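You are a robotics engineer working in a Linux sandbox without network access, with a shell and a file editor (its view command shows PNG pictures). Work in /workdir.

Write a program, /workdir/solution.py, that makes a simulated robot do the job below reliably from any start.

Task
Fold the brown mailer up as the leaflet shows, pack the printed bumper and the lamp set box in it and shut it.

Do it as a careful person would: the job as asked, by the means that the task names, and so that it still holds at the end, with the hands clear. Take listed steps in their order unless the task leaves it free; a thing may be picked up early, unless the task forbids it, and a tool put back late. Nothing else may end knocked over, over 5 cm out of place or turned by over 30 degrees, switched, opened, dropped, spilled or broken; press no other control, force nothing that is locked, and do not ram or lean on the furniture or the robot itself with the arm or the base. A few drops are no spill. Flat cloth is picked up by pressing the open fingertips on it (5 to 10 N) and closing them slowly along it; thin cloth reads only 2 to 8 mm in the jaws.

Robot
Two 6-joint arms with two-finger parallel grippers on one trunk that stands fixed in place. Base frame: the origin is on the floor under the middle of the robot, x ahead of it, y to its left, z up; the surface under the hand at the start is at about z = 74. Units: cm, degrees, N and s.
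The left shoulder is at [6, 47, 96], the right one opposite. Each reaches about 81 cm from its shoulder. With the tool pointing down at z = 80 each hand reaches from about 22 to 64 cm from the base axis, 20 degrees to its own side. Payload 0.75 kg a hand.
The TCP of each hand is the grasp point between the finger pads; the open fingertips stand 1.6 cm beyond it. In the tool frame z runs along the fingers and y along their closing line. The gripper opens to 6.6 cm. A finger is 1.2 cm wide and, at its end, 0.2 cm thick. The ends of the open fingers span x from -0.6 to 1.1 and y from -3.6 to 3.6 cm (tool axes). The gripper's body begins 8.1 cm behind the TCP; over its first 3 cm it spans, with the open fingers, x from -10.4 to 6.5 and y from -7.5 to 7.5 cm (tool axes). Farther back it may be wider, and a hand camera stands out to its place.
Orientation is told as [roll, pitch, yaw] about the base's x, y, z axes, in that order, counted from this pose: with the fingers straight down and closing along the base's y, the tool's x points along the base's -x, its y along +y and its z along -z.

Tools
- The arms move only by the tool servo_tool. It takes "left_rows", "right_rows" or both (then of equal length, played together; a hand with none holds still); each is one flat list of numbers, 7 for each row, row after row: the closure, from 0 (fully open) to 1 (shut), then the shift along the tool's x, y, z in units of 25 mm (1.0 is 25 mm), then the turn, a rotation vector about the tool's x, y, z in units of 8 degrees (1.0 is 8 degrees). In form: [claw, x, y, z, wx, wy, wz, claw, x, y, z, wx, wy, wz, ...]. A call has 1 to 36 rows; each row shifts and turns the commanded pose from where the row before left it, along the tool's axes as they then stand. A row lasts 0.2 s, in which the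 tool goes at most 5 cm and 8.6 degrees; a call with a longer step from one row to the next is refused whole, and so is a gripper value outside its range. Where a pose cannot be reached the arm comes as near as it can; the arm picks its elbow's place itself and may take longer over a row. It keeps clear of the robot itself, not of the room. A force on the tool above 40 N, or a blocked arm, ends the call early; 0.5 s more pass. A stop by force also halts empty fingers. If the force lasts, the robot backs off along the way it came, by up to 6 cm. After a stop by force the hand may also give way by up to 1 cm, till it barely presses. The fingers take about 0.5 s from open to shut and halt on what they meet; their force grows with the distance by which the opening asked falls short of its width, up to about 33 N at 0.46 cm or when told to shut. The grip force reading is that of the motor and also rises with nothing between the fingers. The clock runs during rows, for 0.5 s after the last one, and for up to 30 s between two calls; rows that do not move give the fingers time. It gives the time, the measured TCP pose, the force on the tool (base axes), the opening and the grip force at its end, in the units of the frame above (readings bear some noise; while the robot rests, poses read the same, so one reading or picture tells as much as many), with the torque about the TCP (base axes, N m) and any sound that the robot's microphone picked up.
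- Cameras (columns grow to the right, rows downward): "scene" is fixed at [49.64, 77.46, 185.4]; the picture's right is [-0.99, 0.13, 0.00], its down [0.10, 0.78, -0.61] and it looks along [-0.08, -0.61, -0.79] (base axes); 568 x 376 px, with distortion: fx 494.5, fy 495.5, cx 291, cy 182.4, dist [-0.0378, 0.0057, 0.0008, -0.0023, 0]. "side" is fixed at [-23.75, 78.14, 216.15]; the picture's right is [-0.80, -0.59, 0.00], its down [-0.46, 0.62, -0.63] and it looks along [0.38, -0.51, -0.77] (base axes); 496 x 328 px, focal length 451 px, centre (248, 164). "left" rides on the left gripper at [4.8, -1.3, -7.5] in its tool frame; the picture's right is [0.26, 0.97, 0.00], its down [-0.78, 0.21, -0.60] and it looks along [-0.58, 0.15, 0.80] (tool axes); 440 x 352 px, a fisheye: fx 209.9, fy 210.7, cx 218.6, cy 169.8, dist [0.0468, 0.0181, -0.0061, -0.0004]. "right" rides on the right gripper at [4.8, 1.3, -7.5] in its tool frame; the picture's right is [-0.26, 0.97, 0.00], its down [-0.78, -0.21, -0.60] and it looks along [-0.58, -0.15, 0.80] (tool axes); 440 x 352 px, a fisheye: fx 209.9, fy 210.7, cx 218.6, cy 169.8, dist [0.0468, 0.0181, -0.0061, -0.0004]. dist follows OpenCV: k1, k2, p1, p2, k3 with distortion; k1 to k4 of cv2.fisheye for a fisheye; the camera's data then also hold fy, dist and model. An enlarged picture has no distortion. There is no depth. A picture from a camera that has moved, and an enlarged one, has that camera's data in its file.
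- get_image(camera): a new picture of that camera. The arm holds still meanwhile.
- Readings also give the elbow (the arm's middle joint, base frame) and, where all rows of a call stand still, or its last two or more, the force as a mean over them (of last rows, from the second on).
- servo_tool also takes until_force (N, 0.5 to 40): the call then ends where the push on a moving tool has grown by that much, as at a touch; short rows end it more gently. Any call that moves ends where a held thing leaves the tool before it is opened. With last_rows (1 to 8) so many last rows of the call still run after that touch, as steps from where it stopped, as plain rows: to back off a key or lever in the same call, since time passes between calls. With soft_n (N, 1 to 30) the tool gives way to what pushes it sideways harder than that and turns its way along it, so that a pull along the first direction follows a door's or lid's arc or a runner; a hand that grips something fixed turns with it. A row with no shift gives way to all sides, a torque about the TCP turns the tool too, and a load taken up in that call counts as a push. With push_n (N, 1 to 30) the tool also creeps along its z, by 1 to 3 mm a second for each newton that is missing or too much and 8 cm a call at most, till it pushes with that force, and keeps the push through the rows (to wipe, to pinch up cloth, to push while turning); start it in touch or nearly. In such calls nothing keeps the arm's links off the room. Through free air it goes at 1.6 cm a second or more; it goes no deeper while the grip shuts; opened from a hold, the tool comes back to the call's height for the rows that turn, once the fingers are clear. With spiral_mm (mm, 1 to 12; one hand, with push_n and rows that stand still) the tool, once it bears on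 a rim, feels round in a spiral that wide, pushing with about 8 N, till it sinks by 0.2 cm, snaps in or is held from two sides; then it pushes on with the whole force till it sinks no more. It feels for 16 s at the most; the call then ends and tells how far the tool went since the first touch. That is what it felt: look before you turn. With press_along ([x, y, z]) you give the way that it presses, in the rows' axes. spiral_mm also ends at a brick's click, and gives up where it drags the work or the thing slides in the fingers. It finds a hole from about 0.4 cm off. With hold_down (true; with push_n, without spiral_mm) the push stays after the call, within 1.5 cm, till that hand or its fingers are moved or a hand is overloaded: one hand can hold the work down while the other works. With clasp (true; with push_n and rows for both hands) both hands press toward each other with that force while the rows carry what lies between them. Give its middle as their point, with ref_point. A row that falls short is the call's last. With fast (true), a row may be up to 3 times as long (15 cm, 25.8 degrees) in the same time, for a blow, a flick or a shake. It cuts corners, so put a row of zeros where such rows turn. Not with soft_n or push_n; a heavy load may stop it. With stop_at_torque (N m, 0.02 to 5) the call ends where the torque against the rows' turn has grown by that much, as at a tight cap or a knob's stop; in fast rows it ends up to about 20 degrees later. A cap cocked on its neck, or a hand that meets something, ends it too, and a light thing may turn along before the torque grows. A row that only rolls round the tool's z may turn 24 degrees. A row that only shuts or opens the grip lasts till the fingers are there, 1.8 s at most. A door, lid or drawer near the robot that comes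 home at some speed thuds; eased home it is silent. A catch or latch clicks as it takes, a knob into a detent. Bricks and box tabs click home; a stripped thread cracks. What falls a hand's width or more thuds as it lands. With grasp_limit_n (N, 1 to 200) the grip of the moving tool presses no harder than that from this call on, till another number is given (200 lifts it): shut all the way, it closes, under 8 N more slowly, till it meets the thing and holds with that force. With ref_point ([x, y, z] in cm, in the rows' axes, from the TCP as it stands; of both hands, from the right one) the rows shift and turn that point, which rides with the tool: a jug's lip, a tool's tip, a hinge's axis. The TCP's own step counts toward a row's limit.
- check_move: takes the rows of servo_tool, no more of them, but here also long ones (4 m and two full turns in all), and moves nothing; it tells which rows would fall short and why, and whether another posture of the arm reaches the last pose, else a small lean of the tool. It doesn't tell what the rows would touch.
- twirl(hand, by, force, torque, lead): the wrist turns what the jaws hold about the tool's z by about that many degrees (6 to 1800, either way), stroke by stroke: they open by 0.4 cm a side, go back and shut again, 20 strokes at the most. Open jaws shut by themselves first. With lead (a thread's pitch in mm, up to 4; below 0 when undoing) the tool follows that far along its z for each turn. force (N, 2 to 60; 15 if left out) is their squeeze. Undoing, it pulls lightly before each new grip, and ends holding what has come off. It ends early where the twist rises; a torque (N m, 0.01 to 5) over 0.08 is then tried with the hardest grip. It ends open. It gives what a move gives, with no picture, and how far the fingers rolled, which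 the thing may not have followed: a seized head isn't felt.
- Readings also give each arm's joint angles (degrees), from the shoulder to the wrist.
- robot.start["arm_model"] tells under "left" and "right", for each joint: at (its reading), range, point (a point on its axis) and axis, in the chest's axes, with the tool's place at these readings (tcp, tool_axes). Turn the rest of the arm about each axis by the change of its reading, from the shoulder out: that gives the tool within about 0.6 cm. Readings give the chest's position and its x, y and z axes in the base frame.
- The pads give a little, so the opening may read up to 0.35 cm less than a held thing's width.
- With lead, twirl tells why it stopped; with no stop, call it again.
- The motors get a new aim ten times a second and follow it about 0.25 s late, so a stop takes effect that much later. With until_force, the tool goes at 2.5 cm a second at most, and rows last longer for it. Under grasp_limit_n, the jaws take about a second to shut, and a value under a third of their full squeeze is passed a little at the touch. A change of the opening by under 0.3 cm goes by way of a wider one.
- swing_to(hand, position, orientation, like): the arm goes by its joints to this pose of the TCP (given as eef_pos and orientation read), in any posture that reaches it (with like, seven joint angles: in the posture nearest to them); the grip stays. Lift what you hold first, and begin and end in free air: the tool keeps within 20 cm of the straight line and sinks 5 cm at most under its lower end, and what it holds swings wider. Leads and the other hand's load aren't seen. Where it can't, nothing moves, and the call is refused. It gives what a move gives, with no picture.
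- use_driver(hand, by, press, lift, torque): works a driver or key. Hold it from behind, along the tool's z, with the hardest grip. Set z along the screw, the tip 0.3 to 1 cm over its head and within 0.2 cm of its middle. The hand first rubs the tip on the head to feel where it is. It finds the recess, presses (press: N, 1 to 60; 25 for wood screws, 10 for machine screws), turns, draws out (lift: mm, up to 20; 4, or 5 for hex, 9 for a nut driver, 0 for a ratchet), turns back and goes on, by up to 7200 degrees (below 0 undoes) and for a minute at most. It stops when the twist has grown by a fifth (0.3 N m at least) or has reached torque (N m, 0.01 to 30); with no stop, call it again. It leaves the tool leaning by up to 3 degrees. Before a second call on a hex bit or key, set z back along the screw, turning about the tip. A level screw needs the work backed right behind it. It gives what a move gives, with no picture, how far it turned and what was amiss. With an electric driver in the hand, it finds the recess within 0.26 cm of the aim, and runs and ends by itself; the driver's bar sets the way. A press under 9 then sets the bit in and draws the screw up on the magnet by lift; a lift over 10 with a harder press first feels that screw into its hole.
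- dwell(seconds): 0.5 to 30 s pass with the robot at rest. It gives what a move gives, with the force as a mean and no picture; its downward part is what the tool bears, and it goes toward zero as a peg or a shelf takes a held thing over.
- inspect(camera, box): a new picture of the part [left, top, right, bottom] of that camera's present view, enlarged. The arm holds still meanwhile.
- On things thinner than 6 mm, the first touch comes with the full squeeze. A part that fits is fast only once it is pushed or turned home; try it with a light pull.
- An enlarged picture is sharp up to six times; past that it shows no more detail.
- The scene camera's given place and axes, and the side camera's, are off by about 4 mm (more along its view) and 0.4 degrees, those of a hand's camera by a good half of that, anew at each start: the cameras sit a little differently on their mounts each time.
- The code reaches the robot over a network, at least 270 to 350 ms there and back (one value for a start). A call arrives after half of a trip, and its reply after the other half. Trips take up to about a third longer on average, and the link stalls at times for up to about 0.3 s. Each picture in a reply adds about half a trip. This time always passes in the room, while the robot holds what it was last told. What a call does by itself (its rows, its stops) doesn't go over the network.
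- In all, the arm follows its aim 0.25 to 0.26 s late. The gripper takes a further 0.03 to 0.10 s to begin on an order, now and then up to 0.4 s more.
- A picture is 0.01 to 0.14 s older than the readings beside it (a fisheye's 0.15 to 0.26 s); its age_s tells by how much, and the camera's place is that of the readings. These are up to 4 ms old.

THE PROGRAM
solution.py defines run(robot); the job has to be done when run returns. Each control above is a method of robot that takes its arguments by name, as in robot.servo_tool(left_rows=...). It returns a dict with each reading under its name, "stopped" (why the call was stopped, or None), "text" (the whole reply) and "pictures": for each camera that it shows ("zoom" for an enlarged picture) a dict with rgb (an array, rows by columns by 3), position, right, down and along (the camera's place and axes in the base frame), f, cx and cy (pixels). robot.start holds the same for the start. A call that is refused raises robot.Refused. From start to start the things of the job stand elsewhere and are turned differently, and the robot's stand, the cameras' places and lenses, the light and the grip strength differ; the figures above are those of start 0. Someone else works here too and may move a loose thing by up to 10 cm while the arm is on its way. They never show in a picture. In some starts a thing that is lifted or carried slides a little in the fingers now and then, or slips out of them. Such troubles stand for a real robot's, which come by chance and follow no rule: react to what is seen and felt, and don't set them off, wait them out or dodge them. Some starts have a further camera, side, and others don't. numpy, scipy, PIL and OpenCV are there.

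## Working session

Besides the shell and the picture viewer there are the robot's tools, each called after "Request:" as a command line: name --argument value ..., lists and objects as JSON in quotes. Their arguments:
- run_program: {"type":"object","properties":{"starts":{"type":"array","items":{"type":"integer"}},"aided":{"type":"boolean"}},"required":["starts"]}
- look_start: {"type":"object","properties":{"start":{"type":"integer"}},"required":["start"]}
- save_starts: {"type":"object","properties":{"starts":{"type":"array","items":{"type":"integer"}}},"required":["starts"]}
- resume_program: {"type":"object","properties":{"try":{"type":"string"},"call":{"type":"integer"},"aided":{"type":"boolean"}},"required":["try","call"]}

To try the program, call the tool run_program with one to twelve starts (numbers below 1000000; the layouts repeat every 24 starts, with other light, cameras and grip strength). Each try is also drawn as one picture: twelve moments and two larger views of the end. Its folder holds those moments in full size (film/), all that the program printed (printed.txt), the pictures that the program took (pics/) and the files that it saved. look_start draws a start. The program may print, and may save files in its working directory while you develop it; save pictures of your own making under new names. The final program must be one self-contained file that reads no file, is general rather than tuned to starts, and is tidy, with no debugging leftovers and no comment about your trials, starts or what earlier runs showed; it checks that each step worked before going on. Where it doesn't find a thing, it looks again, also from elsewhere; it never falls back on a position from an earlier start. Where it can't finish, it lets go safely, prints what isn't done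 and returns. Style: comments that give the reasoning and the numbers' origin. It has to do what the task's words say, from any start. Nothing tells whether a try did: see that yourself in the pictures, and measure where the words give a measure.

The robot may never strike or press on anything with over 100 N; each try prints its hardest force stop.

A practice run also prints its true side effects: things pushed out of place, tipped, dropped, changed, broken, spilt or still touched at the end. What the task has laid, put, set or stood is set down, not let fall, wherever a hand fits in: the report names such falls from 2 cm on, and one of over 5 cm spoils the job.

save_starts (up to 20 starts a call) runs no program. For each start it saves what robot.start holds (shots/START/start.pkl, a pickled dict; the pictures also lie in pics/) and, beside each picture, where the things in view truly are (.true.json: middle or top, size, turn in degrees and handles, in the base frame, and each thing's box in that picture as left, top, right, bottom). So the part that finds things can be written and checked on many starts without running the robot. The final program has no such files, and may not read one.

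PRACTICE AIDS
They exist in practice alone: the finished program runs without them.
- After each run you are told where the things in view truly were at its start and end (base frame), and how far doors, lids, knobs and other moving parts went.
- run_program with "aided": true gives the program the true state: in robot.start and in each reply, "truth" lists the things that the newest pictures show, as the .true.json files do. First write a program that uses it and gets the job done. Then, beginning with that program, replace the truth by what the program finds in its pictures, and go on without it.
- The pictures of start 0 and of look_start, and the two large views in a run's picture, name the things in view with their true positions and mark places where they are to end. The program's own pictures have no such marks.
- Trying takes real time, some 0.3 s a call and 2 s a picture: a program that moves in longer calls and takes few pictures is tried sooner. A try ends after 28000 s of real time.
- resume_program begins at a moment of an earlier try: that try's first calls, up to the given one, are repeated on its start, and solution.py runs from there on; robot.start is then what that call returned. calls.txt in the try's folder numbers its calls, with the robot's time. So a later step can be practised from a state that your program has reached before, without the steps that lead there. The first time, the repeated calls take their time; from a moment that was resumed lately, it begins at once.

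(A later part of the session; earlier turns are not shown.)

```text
truly, parts that move: brown mailer left inner wall turns from 90 (shut) to 0 (open) degrees: -0 at the start, -0 to 109.3 on the way, 95.7 at the end; brown mailer left wall top turns from 90 (shut) to 0 (open) degrees: -0 at the start, -0.1 to 94.4 on the way, 83.5 at the end; brown mailer left outer wall turns from 90 (shut) to 0 (open) degrees: -0 at the start, -0 to 90.7 on the way, 89.5 at the end; brown mailer left front ear turns from 90 (shut) to 0 (open) degrees: -0 at the start, -39.8 to 172 on the way, 89.5 at the end; brown mailer left back ear turns from 90 (shut) to 0 (open) degrees: 0 at the start, -74.5 to 172 on the way, 89.4 at the end; brown mailer right front ear turns from 90 (shut) to 0 (open) degrees: -0 at the start, -5.2 to 172 on the way, 89.5 at the end; brown mailer right wall top turns from 90 (shut) to 0 (open) degrees: -0 at the start, -1.1 to 99.1 on the way, 88.1 at the end; brown mailer right outer wall turns from 90 (shut) to 0 (open) degrees: -0 at the start, -4.6 to 90.7 on the way, 89.5 at the end

start 70: the program ran to its end; ended at 962 s after 477 calls; force stops 0; side effects: none; picture: runs/075_start70/film.png
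truly, at the start (base frame, cm): brown mailer middle [36.4, -5.0, 74.1], turned -85.0 degrees; printed bumper middle [44.6, 24.9, 74.8], turned -161.0 degrees; brown mailer inside top [36.8, -4.9, 74.3], turned -85.0 degrees; lamp set box middle [45.7, -35.9, 74.9], turned 173.0 degrees; brown mailer left wall top middle [35.1, 9.9, 74.1], turned to -0.0 degrees (shut 90.0, open 0.0); brown mailer left outer wall middle [35.4, 6.7, 74.1], turned to -0.0 degrees (shut 90.0, open 0.0); brown mailer left inner wall middle [34.8, 13.1, 74.1], turned to -0.0 degrees (shut 90.0, open 0.0); brown mailer left front ear middle [27.6, 5.0, 74.1], turned to -0.0 degrees (shut 90.0, open 0.0); brown mailer left back ear middle [43.4, 6.4, 74.1], turned to 0.0 degrees (shut 90.0, open 0.0); brown mailer right wall top middle [37.7, -19.9, 74.1], turned to -0.0 degrees (shut 90.0, open 0.0); brown mailer right inner wall middle [38.0, -23.0, 74.1], turned to -0.0 degrees (shut 90.0, open 0.0); brown mailer right outer wall middle [37.4, -16.7, 74.1], turned to -0.0 degrees (shut 90.0, open 0.0); brown mailer front wall middle [28.4, -5.7, 74.1], turned to 0.0 degrees (shut 90.0, open 0.0); brown mailer right front ear middle [29.5, -16.4, 74.1], turned to -0.0 degrees (shut 90.0, open 0.0); brown mailer back wall middle [44.5, -4.3, 74.1], turned to -0.0 degrees (shut 90.0, open 0.0); brown mailer left lid wing middle [51.5, 6.2, 74.1], turned to 0.0 degrees (shut 90.0, open 0.0)
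truly, at the end (base frame, cm): brown mailer middle [37.8, -0.3, 74.1], turned -90.0 degrees; lamp set box middle [39.9, -2.9, 75.2], turned -90.0 degrees; brown mailer left wall top middle [37.7, 8.2, 80.0], turned to 81.5 degrees (shut 90.0, open 0.0); brown mailer left outer wall middle [37.7, 8.5, 77.1], turned to 89.6 degrees (shut 90.0, open 0.0); brown mailer left inner wall middle [37.7, 7.8, 77.2], turned to 97.7 degrees (shut 90.0, open 0.0); brown mailer right wall top middle [37.8, -8.9, 80.0], turned to 81.8 degrees (shut 90.0, open 0.0); brown mailer right front ear middle [34.8, -8.9, 77.0], turned to 89.4 degrees (shut 90.0, open 0.0); brown mailer right outer wall middle [37.8, -9.2, 77.1], turned to 89.5 degrees (shut 90.0, open 0.0); brown mailer right inner wall middle [37.8, -8.5, 77.2], turned to 97.5 degrees (shut 90.0, open 0.0); brown mailer lid middle [38.1, -0.3, 79.7], turned to 94.8 degrees (shut 90.0, open 0.0); brown mailer tuck flap middle [33.0, -0.4, 76.9], turned to 84.3 degrees (shut 90.0, open 0.0); brown mailer front wall middle [32.5, -0.4, 77.0], turned to 87.9 degrees (shut 90.0, open 0.0); brown mailer back wall middle [43.0, -0.3, 77.1], turned to 87.9 degrees (shut 90.0, open 0.0); beadlock ring middle [40.5, 42.5, 74.3], turned -90.0 degrees; front rim half middle [50.0, 42.5, 75.3], turned -75.0 degrees; wheel stand middle [46.5, 56.5, 77.6], turned -90.0 degrees
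truly, parts that move: brown mailer left wall top turns from 90 (shut) to 0 (open) degrees: -0 at the start, -1.1 to 97.5 on the way, 81.5 at the end; brown mailer left outer wall turns from 90 (shut) to 0 (open) degrees: -0 at the start, -0.2 to 90.6 on the way, 89.6 at the end; brown mailer left inner wall turns from 90 (shut) to 0 (open) degrees: -0 at the start, -0 to 108.8 on the way, 97.7 at the end; brown mailer left front ear turns from 90 (shut) to 0 (open) degrees: -0 at the start, -38.8 to 172 on the way, 89.5 at the end; brown mailer left back ear turns from 90 (shut) to 0 (open) degrees: 0 at the start, -74.8 to 172 on the way, 89.4 at the end; brown mailer right wall top turns from 90 (shut) to 0 (open) degrees: -0 at the start, -1.4 to 97.8 on the way, 81.8 at the end; brown mailer right inner wall turns from 90 (shut) to 0 (open) degrees: -0 at the start, -0 to 109.9 on the way, 97.5 at the end; brown mailer right outer wall turns from 90 (shut) to 0 (open) degrees: -0 at the start, -18 to 90.6 on the way, 89.5 at the end

start 24: the program ran to its end; ended at 993 s after 484 calls; force stops 0; side effects: none; picture: runs/075_start24/film.png
truly, at the start (base frame, cm): brown mailer middle [40.6, -0.1, 74.1], turned -122.0 degrees; printed bumper middle [41.0, 29.3, 74.8], turned 50.0 degrees; brown mailer inside top [40.9, -0.3, 74.3], turned -122.0 degrees; lamp set box middle [45.5, -32.8, 74.9], turned -176.0 degrees; brown mailer left front ear middle [39.5, 13.2, 74.1], turned to -0.0 degrees (shut 90.0, open 0.0); brown mailer front wall middle [33.8, 4.2, 74.1], turned to 0.0 degrees (shut 90.0, open 0.0); brown mailer left outer wall middle [46.8, 9.9, 74.1], turned to -0.0 degrees (shut 90.0, open 0.0); brown mailer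 left wall top middle [48.5, 12.7, 74.1], turned to -0.0 degrees (shut 90.0, open 0.0); brown mailer left inner wall middle [50.1, 15.3, 74.1], turned to -0.0 degrees (shut 90.0, open 0.0); brown mailer right front ear middle [28.2, -5.0, 74.1], turned to -0.0 degrees (shut 90.0, open 0.0); brown mailer left back ear middle [53.0, 4.9, 74.1], turned to 0.0 degrees (shut 90.0, open 0.0); brown mailer back wall middle [47.4, -4.3, 74.1], turned to -0.0 degrees (shut 90.0, open 0.0); brown mailer right inner wall middle [31.0, -15.5, 74.1], turned to -0.0 degrees (shut 90.0, open 0.0); brown mailer right outer wall middle [34.4, -10.0, 74.1], turned to -0.0 degrees (shut 90.0, open 0.0); brown mailer right wall top middle [32.7, -12.8, 74.1], turned to -0.0 degrees (shut 90.0, open 0.0); brown mailer right back ear middle [41.6, -13.4, 74.1], turned to 0.0 degrees (shut 90.0, open 0.0)
truly, at the end (base frame, cm): brown mailer middle [36.9, -0.7, 74.1], turned -90.0 degrees; printed bumper middle [35.3, -0.9, 75.1], turned -93.0 degrees; brown mailer inside top [37.3, -0.7, 74.3], turned -90.0 degrees; brown mailer left wall top middle [36.9, 7.8, 80.0], turned to 81.3 degrees (shut 90.0, open 0.0); brown mailer left outer wall middle [36.9, 8.1, 77.1], turned to 89.6 degrees (shut 90.0, open 0.0); brown mailer left inner wall middle [36.9, 7.4, 77.2], turned to 97.9 degrees (shut 90.0, open 0.0); brown mailer right wall top middle [37.0, -9.2, 79.9], turned to 91.3 degrees (shut 90.0, open 0.0); brown mailer left lid wing middle [37.0, 6.9, 77.6], turned to 93.0 degrees (shut 90.0, open 0.0); brown mailer left front ear middle [33.9, 7.8, 76.9], turned to 89.5 degrees (shut 90.0, open 0.0); brown mailer right outer wall middle [37.0, -9.6, 77.1], turned to 89.5 degrees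 (shut 90.0, open 0.0); brown mailer right inner wall middle [37.0, -8.9, 77.1], turned to 88.0 degrees (shut 90.0, open 0.0); brown mailer lid middle [36.9, -0.7, 79.7], turned to 91.3 degrees (shut 90.0, open 0.0); brown mailer tuck flap middle [32.0, -0.7, 76.9], turned to 88.2 degrees (shut 90.0, open 0.0); brown mailer front wall middle [31.7, -0.7, 77.0], turned to 89.0 degrees (shut 90.0, open 0.0); brown mailer back wall middle [42.0, -0.7, 77.1], turned to 91.3 degrees (shut 90.0, open 0.0); beadlock ring middle [40.5, 47.5, 74.3], turned -90.0 degrees
truly, parts that move: brown mailer left front ear turns from 90 (shut) to 0 (open) degrees: -0 at the start, -38.1 to 172 on the way, 89.5 at the end; brown mailer front wall turns from 90 (shut) to 0 (open) degrees: 0 at the start, 0 to 137.8 on the way, 89 at the end; brown mailer left outer wall turns from 90 (shut) to 0 (open) degrees: -0 at the start, -0 to 91 on the way, 89.6 at the end; brown mailer left wall top turns from 90 (shut) to 0 (open) degrees: -0 at the start, -1.5 to 98.6 on the way, 81.3 at the end; brown mailer left inner wall turns from 90 (shut) to 0 (open) degrees: -0 at the start, -0 to 108.6 on the way, 97.9 at the end; brown mailer right front ear turns from 90 (shut) to 0 (open) degrees: -0 at the start, -4.2 to 172 on the way, 89.5 at the end; brown mailer left back ear turns from 90 (shut) to 0 (open) degrees: 0 at the start, -74.7 to 172 on the way, 89.5 at the end; brown mailer back wall turns from 90 (shut) to 0 (open) degrees: -0 at the start, -0 to 143.8 on the way, 91.3 at the end

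start 35: the program ran to its end; ended at 932 s after 456 calls; force stops 0; side effects: none; picture: runs/075_start35/film.png
truly, at the start (base frame, cm): brown mailer middle [32.3, 1.4, 74.1], turned -124.0 degrees; printed bumper middle [27.7, 26.2, 74.8], turned 129.0 degrees; brown mailer inside top [32.6, 1.2, 74.3], turned -124.0 degrees; lamp set box middle [44.3, -27.2, 74.9], turned -113.0 degrees; brown mailer right back ear middle [32.9, -11.9, 74.1], turned to 0.0 degrees (shut 90.0, open 0.0); brown mailer left inner wall middle [42.3, 16.5, 74.1], turned to -0.0 degrees (shut 90.0, open 0.0); brown mailer left wall top middle [40.6, 13.9, 74.1], turned to -0.0 degrees (shut 90.0, open 0.0); brown mailer left front ear middle [31.7, 14.8, 74.1], turned to -0.0 degrees (shut 90.0, open 0.0); brown mailer right lid wing middle [40.1, -15.6, 74.1], turned to 0.0 degrees (shut 90.0, open 0.0); brown mailer left outer wall middle [38.8, 11.2, 74.1], turned to -0.0 degrees (shut 90.0, open 0.0); brown mailer right outer wall middle [25.8, -8.3, 74.1], turned to -0.0 degrees (shut 90.0, open 0.0); brown mailer right wall top middle [24.0, -11.0, 74.1], turned to -0.0 degrees (shut 90.0, open 0.0); brown mailer right inner wall middle [22.2, -13.7, 74.1], turned to -0.0 degrees (shut 90.0, open 0.0); brown mailer back wall middle [39.0, -3.0, 74.1], turned to -0.0 degrees (shut 90.0, open 0.0); brown mailer lid middle [45.6, -7.4, 74.1], turned to -0.0 degrees (shut 90.0, open 0.0); brown mailer left back ear middle [44.8, 6.0, 74.1], turned to 0.0 degrees (shut 90.0, open 0.0)
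truly, at the end (base frame, cm): brown mailer middle [38.2, -0.4, 74.1], turned -88.0 degrees; printed bumper middle [36.7, -0.1, 75.1], turned 89.0 degrees; brown mailer inside top [38.6, -0.4, 74.3], turned -88.0 degrees; lamp set box middle [40.5, -2.5, 75.2], turned -88.0 degrees; brown mailer left wall top middle [38.0, 8.2, 80.0], turned to 80.5 degrees (shut 90.0, open 0.0); brown mailer left outer wall middle [38.0, 8.5, 77.1], turned to 89.6 degrees (shut 90.0, open 0.0); brown mailer left inner wall middle [38.0, 7.8, 77.2], turned to 98.7 degrees (shut 90.0, open 0.0); brown mailer left lid wing middle [38.1, 7.3, 77.6], turned to 91.8 degrees (shut 90.0, open 0.0); brown mailer left front ear middle [35.0, 8.1, 76.9], turned to 89.5 degrees (shut 90.0, open 0.0); brown mailer left back ear middle [40.8, 8.2, 76.9], turned to 89.5 degrees (shut 90.0, open 0.0); brown mailer right wall top middle [38.5, -8.9, 80.0], turned to 81.6 degrees (shut 90.0, open 0.0); brown mailer right front ear middle [35.5, -8.9, 76.9], turned to 89.7 degrees (shut 90.0, open 0.0); brown mailer right outer wall middle [38.5, -9.2, 77.1], turned to 89.6 degrees (shut 90.0, open 0.0); brown mailer right inner wall middle [38.4, -8.5, 77.2], turned to 97.6 degrees (shut 90.0, open 0.0); brown mailer right lid wing middle [38.5, -7.7, 77.6], turned to 100.0 degrees (shut 90.0, open 0.0); brown mailer right back ear middle [41.3, -8.8, 76.9], turned to 89.9 degrees (shut 90.0, open 0.0)
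truly, parts that move: brown mailer right back ear turns from 90 (shut) to 0 (open) degrees: 0 at the start, -23.5 to 172 on the way, 89.9 at the end; brown mailer left inner wall turns from 90 (shut) to 0 (open) degrees: -0 at the start, -0 to 109.4 on the way, 98.7 at the end; brown mailer left wall top turns from 90 (shut) to 0 (open) degrees: -0 at the start, -2.2 to 99.2 on the way, 80.5 at the end; brown mailer left front ear turns from 90 (shut) to 0 (open) degrees: -0 at the start, -37.8 to 172 on the way, 89.5 at the end; brown mailer right lid wing turns from 90 (shut) to 0 (open) degrees: 0 at the start, 0 to 172 on the way, 100 at the end; brown mailer left outer wall turns from 90 (shut) to 0 (open) degrees: -0 at the start, -0 to 90.6 on the way, 89.6 at the end; brown mailer right outer wall turns from 90 (shut) to 0 (open) degrees: -0 at the start, -10.6 to 90.8 on the way, 89.6 at the end; brown mailer right wall top turns from 90 (shut) to 0 (open) degrees: -0 at the start, -0.6 to 99.4 on the way, 81.6 at the end

start 43: the program ran to its end; ended at 942 s after 458 calls; force stops 0; side effects: none; picture: runs/075_start43/film.png
truly, at the start (base frame, cm): brown mailer middle [46.1, 12.6, 74.1], turned -176.0 degrees; printed bumper middle [43.4, 37.0, 74.8], turned 115.0 degrees; brown mailer inside top [46.2, 12.2, 74.3], turned -176.0 degrees; lamp set box middle [57.8, -23.7, 74.9], turned -38.0 degrees; brown mailer front wall middle [45.6, 20.6, 74.1], turned to 0.0 degrees (shut 90.0, open 0.0); beadlock ring middle [45.5, 52.5, 74.3], turned -90.0 degrees; front rim half middle [55.0, 52.5, 75.3], turned -75.0 degrees; brown mailer left front ear middle [56.3, 21.2, 74.1], turned to -0.0 degrees (shut 90.0, open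 0.0); brown mailer right front ear middle [34.9, 19.7, 74.1], turned to -0.0 degrees (shut 90.0, open 0.0); centre cap middle [37.5, 54.5, 74.5], turned -90.0 degrees; brown mailer left outer wall middle [57.9, 13.4, 74.1], turned to -0.0 degrees (shut 90.0, open 0.0); brown mailer left wall top middle [61.1, 13.7, 74.1], turned to -0.0 degrees (shut 90.0, open 0.0); axle nut middle [37.5, 61.0, 74.8], turned -90.0 degrees; brown mailer right outer wall middle [34.4, 11.8, 74.1], turned to -0.0 degrees (shut 90.0, open 0.0); brown mailer left inner wall middle [64.2, 13.9, 74.1], turned to -0.0 degrees (shut 90.0, open 0.0); brown mailer right wall top middle [31.2, 11.5, 74.1], turned to -0.0 degrees (shut 90.0, open 0.0)
truly, at the end (base frame, cm): brown mailer middle [38.3, -0.5, 74.1], turned -88.0 degrees; printed bumper middle [36.7, -0.5, 75.1], turned 91.0 degrees; lamp set box middle [40.5, -2.4, 75.2], turned 92.0 degrees; brown mailer left wall top middle [38.0, 8.1, 80.0], turned to 86.9 degrees (shut 90.0, open 0.0); brown mailer right wall top middle [38.6, -9.0, 80.0], turned to 86.8 degrees (shut 90.0, open 0.0); brown mailer left outer wall middle [38.0, 8.4, 77.1], turned to 89.5 degrees (shut 90.0, open 0.0); brown mailer left inner wall middle [38.1, 7.7, 77.2], turned to 92.4 degrees (shut 90.0, open 0.0); brown mailer left lid wing middle [38.2, 7.1, 77.6], turned to 93.9 degrees (shut 90.0, open 0.0); brown mailer right outer wall middle [38.6, -9.3, 77.1], turned to 89.5 degrees (shut 90.0, open 0.0); brown mailer right inner wall middle [38.6, -8.6, 77.2], turned to 92.5 degrees (shut 90.0, open 0.0); brown mailer right lid wing middle [38.6, -7.8, 77.6], turned to 100.1 degrees (shut 90.0, open 0.0); brown mailer lid middle [38.3, -0.5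, 79.7], turned to 91.3 degrees (shut 90.0, open 0.0); brown mailer tuck flap middle [33.4, -0.6, 76.9], turned to 88.2 degrees (shut 90.0, open 0.0); brown mailer front wall middle [33.1, -0.6, 77.0], turned to 89.0 degrees (shut 90.0, open 0.0); brown mailer back wall middle [43.4, -0.3, 77.1], turned to 91.3 degrees (shut 90.0, open 0.0); beadlock ring middle [45.5, 52.5, 74.3], turned -90.0 degrees
truly, parts that move: brown mailer front wall turns from 90 (shut) to 0 (open) degrees: 0 at the start, -0.1 to 138.9 on the way, 89 at the end; brown mailer left front ear turns from 90 (shut) to 0 (open) degrees: -0 at the start, -38.3 to 172 on the way, 89.5 at the end; brown mailer right front ear turns from 90 (shut) to 0 (open) degrees: -0 at the start, -5.8 to 172 on the way, 89.5 at the end; brown mailer left outer wall turns from 90 (shut) to 0 (open) degrees: -0 at the start, -0 to 90.7 on the way, 89.5 at the end; brown mailer left wall top turns from 90 (shut) to 0 (open) degrees: -0 at the start, -1.4 to 97.4 on the way, 86.9 at the end; brown mailer right outer wall turns from 90 (shut) to 0 (open) degrees: -0 at the start, -11.5 to 90.6 on the way, 89.5 at the end; brown mailer left inner wall turns from 90 (shut) to 0 (open) degrees: -0 at the start, -0.1 to 99.8 on the way, 92.4 at the end; brown mailer right wall top turns from 90 (shut) to 0 (open) degrees: -0 at the start, -3.2 to 98.4 on the way, 86.8 at the end

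start 28: the program ran to its end; ended at 989 s after 503 calls; force stops 0; side effects: none; picture: runs/075_start28/film.png
truly, at the start (base frame, cm): brown mailer middle [38.9, 5.5, 74.1], turned -26.0 degrees; printed bumper middle [23.0, 27.3, 74.8], turned -154.0 degrees; brown mailer inside top [39.0, 5.8, 74.3], turned -26.0 degrees; lamp set box middle [37.7, -29.6, 74.9], turned 47.0 degrees; brown mailer left lid wing middle [37.1, 24.1, 74.1], turned to 0.0 degrees (shut 90.0, open 0.0); brown mailer lid middle [45.9, 19.8, 74.1], turned to -0.0 degrees (shut 90.0, open 0.0); brown mailer left back ear middle [32.7, 17.3, 74.1], turned to 0.0 degrees (shut 90.0, open 0.0); brown mailer back wall middle [42.4, 12.7, 74.1], turned to -0.0 degrees (shut 90.0, open 0.0); brown mailer tuck flap middle [49.2, 26.5, 74.1], turned to -0.0 degrees (shut 90.0, open 0.0); brown mailer left outer wall middle [28.3, 10.6, 74.1], turned to -0.0 degrees (shut 90.0, open 0.0); brown mailer front wall middle [35.3, -1.7, 74.1], turned to 0.0 degrees (shut 90.0, open 0.0); brown mailer left wall top middle [25.4, 12.1, 74.1], turned to -0.0 degrees (shut 90.0, open 0.0); brown mailer right lid wing middle [54.7, 15.5, 74.1], turned to 0.0 degrees (shut 90.0, open 0.0); brown mailer right front ear middle [45.0, -6.4, 74.1], turned to -0.0 degrees (shut 90.0, open 0.0); brown mailer left inner wall middle [22.6, 13.5, 74.1], turned to -0.0 degrees (shut 90.0, open 0.0); brown mailer right back ear middle [52.0, 7.8, 74.1], turned to 0.0 degrees (shut 90.0, open 0.0)
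truly, at the end (base frame, cm): brown mailer middle [37.7, -0.4, 74.1], turned -88.0 degrees; printed bumper middle [36.1, -0.5, 75.1], turned 90.0 degrees; brown mailer inside top [38.1, -0.4, 74.3], turned -88.0 degrees; lamp set box middle [40.1, -3.1, 75.2], turned 88.0 degrees; brown mailer left wall top middle [37.4, 8.1, 80.0], turned to 82.9 degrees (shut 90.0, open 0.0); brown mailer left outer wall middle [37.4, 8.5, 77.1], turned to 89.6 degrees (shut 90.0, open 0.0); brown mailer right wall top middle [38.0, -8.9, 80.0], turned to 83.2 degrees (shut 90.0, open 0.0); brown mailer left front ear middle [34.2, 8.0, 77.2], turned to 89.5 degrees (shut 90.0, open 0.0); brown mailer left inner wall middle [37.4, 7.7, 77.2], turned to 96.4 degrees (shut 90.0, open 0.0); brown mailer left lid wing middle [37.6, 7.2, 77.6], turned to 93.1 degrees (shut 90.0, open 0.0); brown mailer right front ear middle [34.7, -9.0, 77.2], turned to 89.7 degrees (shut 90.0, open 0.0); brown mailer right outer wall middle [38.0, -9.2, 77.1], turned to 89.6 degrees (shut 90.0, open 0.0); brown mailer right inner wall middle [37.9, -8.5, 77.2], turned to 96.0 degrees (shut 90.0, open 0.0); brown mailer right lid wing middle [38.0, -7.7, 77.6], turned to 100.4 degrees (shut 90.0, open 0.0); brown mailer lid middle [37.7, -0.4, 79.7], turned to 91.3 degrees (shut 90.0, open 0.0); brown mailer tuck flap middle [32.8, -0.5, 76.9], turned to 88.0 degrees (shut 90.0, open 0.0)
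truly, parts that move: brown mailer left lid wing turns from 90 (shut) to 0 (open) degrees: 0 at the start, 0 to 172 on the way, 93.1 at the end; brown mailer lid turns from 90 (shut) to 0 (open) degrees: -0 at the start, -54.4 to 91.4 on the way, 91.3 at the end; brown mailer left back ear turns from 90 (shut) to 0 (open) degrees: 0 at the start, -75.1 to 172 on the way, 89.5 at the end; brown mailer back wall turns from 90 (shut) to 0 (open) degrees: -0 at the start, -0.1 to 146.8 on the way, 91.3 at the end; brown mailer tuck flap turns from 90 (shut) to 0 (open) degrees: -0 at the start, -0.8 to 116.2 on the way, 88 at the end; brown mailer left outer wall turns from 90 (shut) to 0 (open) degrees: -0 at the start, -0 to 90.9 on the way, 89.6 at the end; brown mailer front wall turns from 90 (shut) to 0 (open) degrees: 0 at the start, -0.2 to 139.1 on the way, 82.9 at the end; brown mailer left wall top turns from 90 (shut) to 0 (open) degrees: -0 at the start, -1.4 to 98.3 on the way, 82.9 at the end

start 47: the program ran to its end; ended at 942 s after 474 calls; force stops 0; side effects: none; picture: runs/075_start47/film.png
truly, at the start (base frame, cm): brown mailer middle [34.7, 4.3, 74.1], turned 166.0 degrees; printed bumper middle [30.8, 33.9, 74.8], turned -56.0 degrees; brown mailer inside top [34.6, 3.9, 74.3], turned 166.0 degrees; lamp set box middle [34.0, -32.3, 74.9], turned 17.0 degrees; brown mailer lid middle [30.8, -11.2, 74.1], turned to -0.0 degrees (shut 90.0, open 0.0); brown mailer tuck flap middle [29.0, -18.4, 74.1], turned to -0.0 degrees (shut 90.0, open 0.0); brown mailer left lid wing middle [40.3, -13.6, 74.1], turned to 0.0 degrees (shut 90.0, open 0.0); brown mailer back wall middle [32.7, -3.5, 74.1], turned to -0.0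 degrees (shut 90.0, open 0.0); brown mailer right lid wing middle [21.3, -8.8, 74.1], turned to 0.0 degrees (shut 90.0, open 0.0); brown mailer left back ear middle [43.2, -6.0, 74.1], turned to 0.0 degrees (shut 90.0, open 0.0); brown mailer right back ear middle [22.3, -0.8, 74.1], turned to 0.0 degrees (shut 90.0, open 0.0); brown mailer right front ear middle [26.1, 14.6, 74.1], turned to -0.0 degrees (shut 90.0, open 0.0); brown mailer front wall middle [36.6, 12.1, 74.1], turned to 0.0 degrees (shut 90.0, open 0.0); brown mailer left outer wall middle [46.1, 1.5, 74.1], turned to -0.0 degrees (shut 90.0, open 0.0); brown mailer left wall top middle [49.2, 0.7, 74.1], turned to -0.0 degrees (shut 90.0, open 0.0); brown mailer right outer wall middle [23.3, 7.2, 74.1], turned to -0.0 degrees (shut 90.0, open 0.0)
truly, at the end (base frame, cm): brown mailer middle [38.2, -0.9, 74.1], turned -89.0 degrees; printed bumper middle [36.5, -1.5, 75.1], turned -90.0 degrees; brown mailer inside top [38.6, -0.9, 74.3], turned -89.0 degrees; lamp set box middle [40.5, -3.6, 75.2], turned 92.0 degrees; brown mailer left wall top middle [38.0, 7.6, 80.0], turned to 86.6 degrees (shut 90.0, open 0.0); brown mailer left outer wall middle [38.0, 7.9, 77.1], turned to 89.5 degrees (shut 90.0, open 0.0); brown mailer right wall top middle [38.4, -9.4, 80.0], turned to 85.5 degrees (shut 90.0, open 0.0); brown mailer left inner wall middle [38.0, 7.2, 77.2], turned to 92.7 degrees (shut 90.0, open 0.0); brown mailer left front ear middle [35.1, 7.5, 76.9], turned to 89.4 degrees (shut 90.0, open 0.0); brown mailer left lid wing middle [38.1, 6.7, 77.6], turned to 91.7 degrees (shut 90.0, open 0.0); brown mailer right outer wall middle [38.5, -9.8, 77.1], turned to 89.6 degrees (shut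 90.0, open 0.0); brown mailer right inner wall middle [38.4, -9.1, 77.2], turned to 93.7 degrees (shut 90.0, open 0.0); brown mailer right lid wing middle [38.5, -8.2, 77.6], turned to 100.5 degrees (shut 90.0, open 0.0); brown mailer lid middle [38.2, -0.9, 79.7], turned to 91.3 degrees (shut 90.0, open 0.0); brown mailer tuck flap middle [33.3, -1.1, 76.9], turned to 88.2 degrees (shut 90.0, open 0.0); brown mailer front wall middle [33.0, -1.1, 77.0], turned to 89.0 degrees (shut 90.0, open 0.0)
truly, parts that move: brown mailer lid turns from 90 (shut) to 0 (open) degrees: -0 at the start, -53.3 to 91.4 on the way, 91.3 at the end; brown mailer tuck flap turns from 90 (shut) to 0 (open) degrees: -0 at the start, -1 to 115.2 on the way, 88.2 at the end; brown mailer left lid wing turns from 90 (shut) to 0 (open) degrees: 0 at the start, 0 to 172 on the way, 91.7 at the end; brown mailer back wall turns from 90 (shut) to 0 (open) degrees: -0 at the start, -0.1 to 145.7 on the way, 91.3 at the end; brown mailer right lid wing turns from 90 (shut) to 0 (open) degrees: 0 at the start, 0 to 172 on the way, 100.5 at the end; brown mailer left back ear turns from 90 (shut) to 0 (open) degrees: 0 at the start, -74.6 to 172 on the way, 89.5 at the end; brown mailer right back ear turns from 90 (shut) to 0 (open) degrees: 0 at the start, -22 to 172 on the way, 91.1 at the end; brown mailer right front ear turns from 90 (shut) to 0 (open) degrees: -0 at the start, -6.1 to 172 on the way, 89.5 at the end

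start 27: the program ran to its end; ended at 946 s after 474 calls; force stops 0; side effects: none; picture: runs/075_start27/film.png
truly, at the start (base frame, cm): brown mailer middle [38.5, 1.7, 74.1], turned -55.0 degrees; printed bumper middle [32.6, 30.7, 74.8], turned 170.0 degrees; brown mailer inside top [38.8, 1.9, 74.3], turned -55.0 degrees; lamp set box middle [45.3, -28.2, 74.9], turned 13.0 degrees; brown mailer left back ear middle [38.9, 15.0, 74.1], turned to 0.0 degrees (shut 90.0, open 0.0); brown mailer left lid wing middle [46.1, 18.8, 74.1], turned to 0.0 degrees (shut 90.0, open 0.0); brown mailer left wall top middle [30.0, 14.0, 74.1], turned to -0.0 degrees (shut 90.0, open 0.0); brown mailer left outer wall middle [31.8, 11.3, 74.1], turned to -0.0 degrees (shut 90.0, open 0.0); brown mailer left inner wall middle [28.2, 16.6, 74.1], turned to -0.0 degrees (shut 90.0, open 0.0); brown mailer back wall middle [45.1, 6.2, 74.1], turned to -0.0 degrees (shut 90.0, open 0.0); brown mailer lid middle [51.6, 10.7, 74.1], turned to -0.0 degrees (shut 90.0, open 0.0); brown mailer right front ear middle [38.1, -11.7, 74.1], turned to -0.0 degrees (shut 90.0, open 0.0); brown mailer left front ear middle [25.9, 6.0, 74.1], turned to -0.0 degrees (shut 90.0, open 0.0); brown mailer front wall middle [31.9, -2.9, 74.1], turned to 0.0 degrees (shut 90.0, open 0.0); brown mailer tuck flap middle [57.8, 15.0, 74.1], turned to -0.0 degrees (shut 90.0, open 0.0); brown mailer right outer wall middle [45.2, -8.0, 74.1], turned to -0.0 degrees (shut 90.0, open 0.0)
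truly, at the end (base frame, cm): brown mailer middle [37.1, -1.2, 74.1], turned -89.0 degrees; printed bumper middle [35.6, -0.9, 75.1], turned 85.0 degrees; brown mailer inside top [37.5, -1.2, 74.3], turned -89.0 degrees; lamp set box middle [39.1, -3.3, 75.2], turned 91.0 degrees; brown mailer left wall top middle [36.9, 7.3, 80.0], turned to 83.4 degrees (shut 90.0, open 0.0); brown mailer left outer wall middle [36.9, 7.7, 77.1], turned to 89.6 degrees (shut 90.0, open 0.0); brown mailer right wall top middle [37.3, -9.7, 80.0], turned to 84.2 degrees (shut 90.0, open 0.0); brown mailer left inner wall middle [36.9, 7.0, 77.2], turned to 95.8 degrees (shut 90.0, open 0.0); brown mailer left lid wing middle [37.1, 6.5, 77.6], turned to 91.9 degrees (shut 90.0, open 0.0); brown mailer right outer wall middle [37.3, -10.0, 77.1], turned to 89.6 degrees (shut 90.0, open 0.0); brown mailer right inner wall middle [37.3, -9.3, 77.2], turned to 95.0 degrees (shut 90.0, open 0.0); brown mailer right lid wing middle [37.4, -8.5, 77.6], turned to 100.0 degrees (shut 90.0, open 0.0); brown mailer lid middle [37.2, -1.2, 79.7], turned to 91.4 degrees (shut 90.0, open 0.0); brown mailer tuck flap middle [32.2, -1.3, 76.9], turned to 88.1 degrees (shut 90.0, open 0.0); brown mailer front wall middle [31.9, -1.3, 77.0], turned to 89.0 degrees (shut 90.0, open 0.0); brown mailer back wall middle [42.2, -1.1, 77.1], turned to 91.2 degrees (shut 90.0, open 0.0)
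truly, parts that move: brown mailer left back ear turns from 90 (shut) to 0 (open) degrees: 0 at the start, -73.5 to 172 on the way, 89.5 at the end; brown mailer left lid wing turns from 90 (shut) to 0 (open) degrees: 0 at the start, 0 to 172 on the way, 91.9 at the end; brown mailer left wall top turns from 90 (shut) to 0 (open) degrees: -0 at the start, -0 to 97.9 on the way, 83.4 at the end; brown mailer left outer wall turns from 90 (shut) to 0 (open) degrees: -0 at the start, -0 to 90.4 on the way, 89.6 at the end; brown mailer left inner wall turns from 90 (shut) to 0 (open) degrees: -0 at the start, -0.1 to 108.7 on the way, 95.8 at the end; brown mailer back wall turns from 90 (shut) to 0 (open) degrees: -0 at the start, -0.1 to 147.5 on the way, 91.2 at the end; brown mailer lid turns from 90 (shut) to 0 (open) degrees: -0 at the start, -54.1 to 91.5 on the way, 91.4 at the end; brown mailer right front ear turns from 90 (shut) to 0 (open) degrees: -0 at the start, -6.4 to 172 on the way, 89.6 at the end
```

```bash
cd /workdir; for d in runs/075_*; do echo "$d $(grep -E 'MODE|DONE|UNFIN' $d/log.txt | tr '\n' ' ') $(grep STATE $d/log.txt | tail -1 | cut -c1-130)"; done; python3 dev/rolls4.py 075 | awk '{n=gsub(/CLICK/,"CLICK"); s=gsub(/skip/,"skip"); print $1,$2,$3,$4,"click",n,"skip",s,"len",NF}'
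```

```text
runs/075_start24 MODE  DONE     STATE B91 F89 Lbe90 Lfe90 Li98 Lo90 Lt81 Lw93 Rbe91 Rfe90 Ri88 Ro90 Rt91 Rw89 lid91 tuck88 (array([36.9, -0.7, 74.1]), 0.0, 0)
runs/075_start27 MODE  DONE     STATE B91 F89 Lbe90 Lfe90 Li96 Lo90 Lt83 Lw92 Rbe91 Rfe90 Ri95 Ro90 Rt84 Rw100 lid91 tuck88 (array([37.1, -1.2, 74.1]), 1.0, 0)
runs/075_start28 MODE  DONE     STATE B91 F83 Lbe90 Lfe90 Li96 Lo90 Lt83 Lw93 Rbe90 Rfe90 Ri96 Ro90 Rt83 Rw100 lid91 tuck88 (array([37.7, -0.4, 74.1]), 2.0, 0)
runs/075_start35 MODE  DONE     STATE B91 F89 Lbe90 Lfe90 Li99 Lo90 Lt80 Lw92 Rbe90 Rfe90 Ri98 Ro90 Rt82 Rw100 lid91 tuck88 (array([38.2, -0.4, 74.1]), 2.0, 0)
runs/075_start43 MODE  DONE     STATE B91 F89 Lbe90 Lfe90 Li92 Lo90 Lt87 Lw94 Rbe91 Rfe90 Ri92 Ro90 Rt87 Rw100 lid91 tuck88 (array([38.3, -0.5, 74.1]), 2.0, 0)
runs/075_start47 MODE  DONE     STATE B91 F89 Lbe90 Lfe89 Li93 Lo90 Lt87 Lw92 Rbe91 Rfe90 Ri94 Ro90 Rt86 Rw100 lid91 tuck88 (array([38.2, -0.9, 74.1]), 1.0, 0)
runs/075_start54 MODE wD DONE     STATE B91 F89 Lbe90 Lfe90 Li95 Lo90 Lt84 Lw93 Rbe91 Rfe90 Ri97 Ro90 Rt82 Rw89 lid91 tuck88 (array([37.2, -0.8, 74.1]), 0.0, 0)
runs/075_start55 MODE Wd UNFINISHED the lamp set box was not found     STATE B82 F91 Lbe90 Lfe90 Li99 Lo90 Lt80 Lw92 Rbe90 Rfe90 Ri97 Ro90 Rt82 Rw100 lid-28 tuck50 (array([37.9, -1.1, 74.1]), 2.0, 0
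runs/075_start69 MODE wW DONE     STATE B87 F91 Lbe89 Lfe90 Li96 Lo90 Lt84 Lw100 Rbe90 Rfe90 Ri91 Ro90 Rt88 Rw90 lid96 tuck83 (array([38.8,  0.3, 74.1]), 0.0, 0)
runs/075_start70 MODE Wds DONE     STATE B88 F88 Lbe89 Lfe90 Li98 Lo90 Lt82 Lw97 Rbe89 Rfe89 Ri98 Ro90 Rt82 Rw100 lid95 tuck84 (array([37.8, -0.3, 74.1]), 0.0, 0)
075:24 R F86 B85 click 1 skip 0 len 30
075:24 L F90 B85 click 1 skip 0 len 31
075:27 R F85 B87 click 1 skip 0 len 28
075:27 L F90 B86 click 1 skip 0 len 29
075:28 R F86 B87 click 1 skip 0 len 28
075:28 L F90 B86 click 1 skip 0 len 29
075:35 R F85 B87 click 1 skip 0 len 29
075:35 L F90 B86 click 1 skip 0 len 30
075:43 R F87 B88 click 1 skip 0 len 28
075:43 L F90 B86 click 1 skip 0 len 31
075:47 R F87 B86 click 1 skip 0 len 27
075:47 L F89 B86 click 1 skip 0 len 31
075:54 R F87 B88 click 1 skip 8 len 35
075:54 L F90 B87 click 1 skip 0 len 30
075:55 R F86 B88 click 1 skip 0 len 30
075:55 L F90 B86 click 1 skip 9 len 41
075:69 R F86 B84 click 1 skip 6 len 36
075:69 L F90 B84 click 1 skip 6 len 38
075:70 R F87 B87 click 1 skip 0 len 31
075:70 L F89 B86 click 1 skip 10 len 44
```

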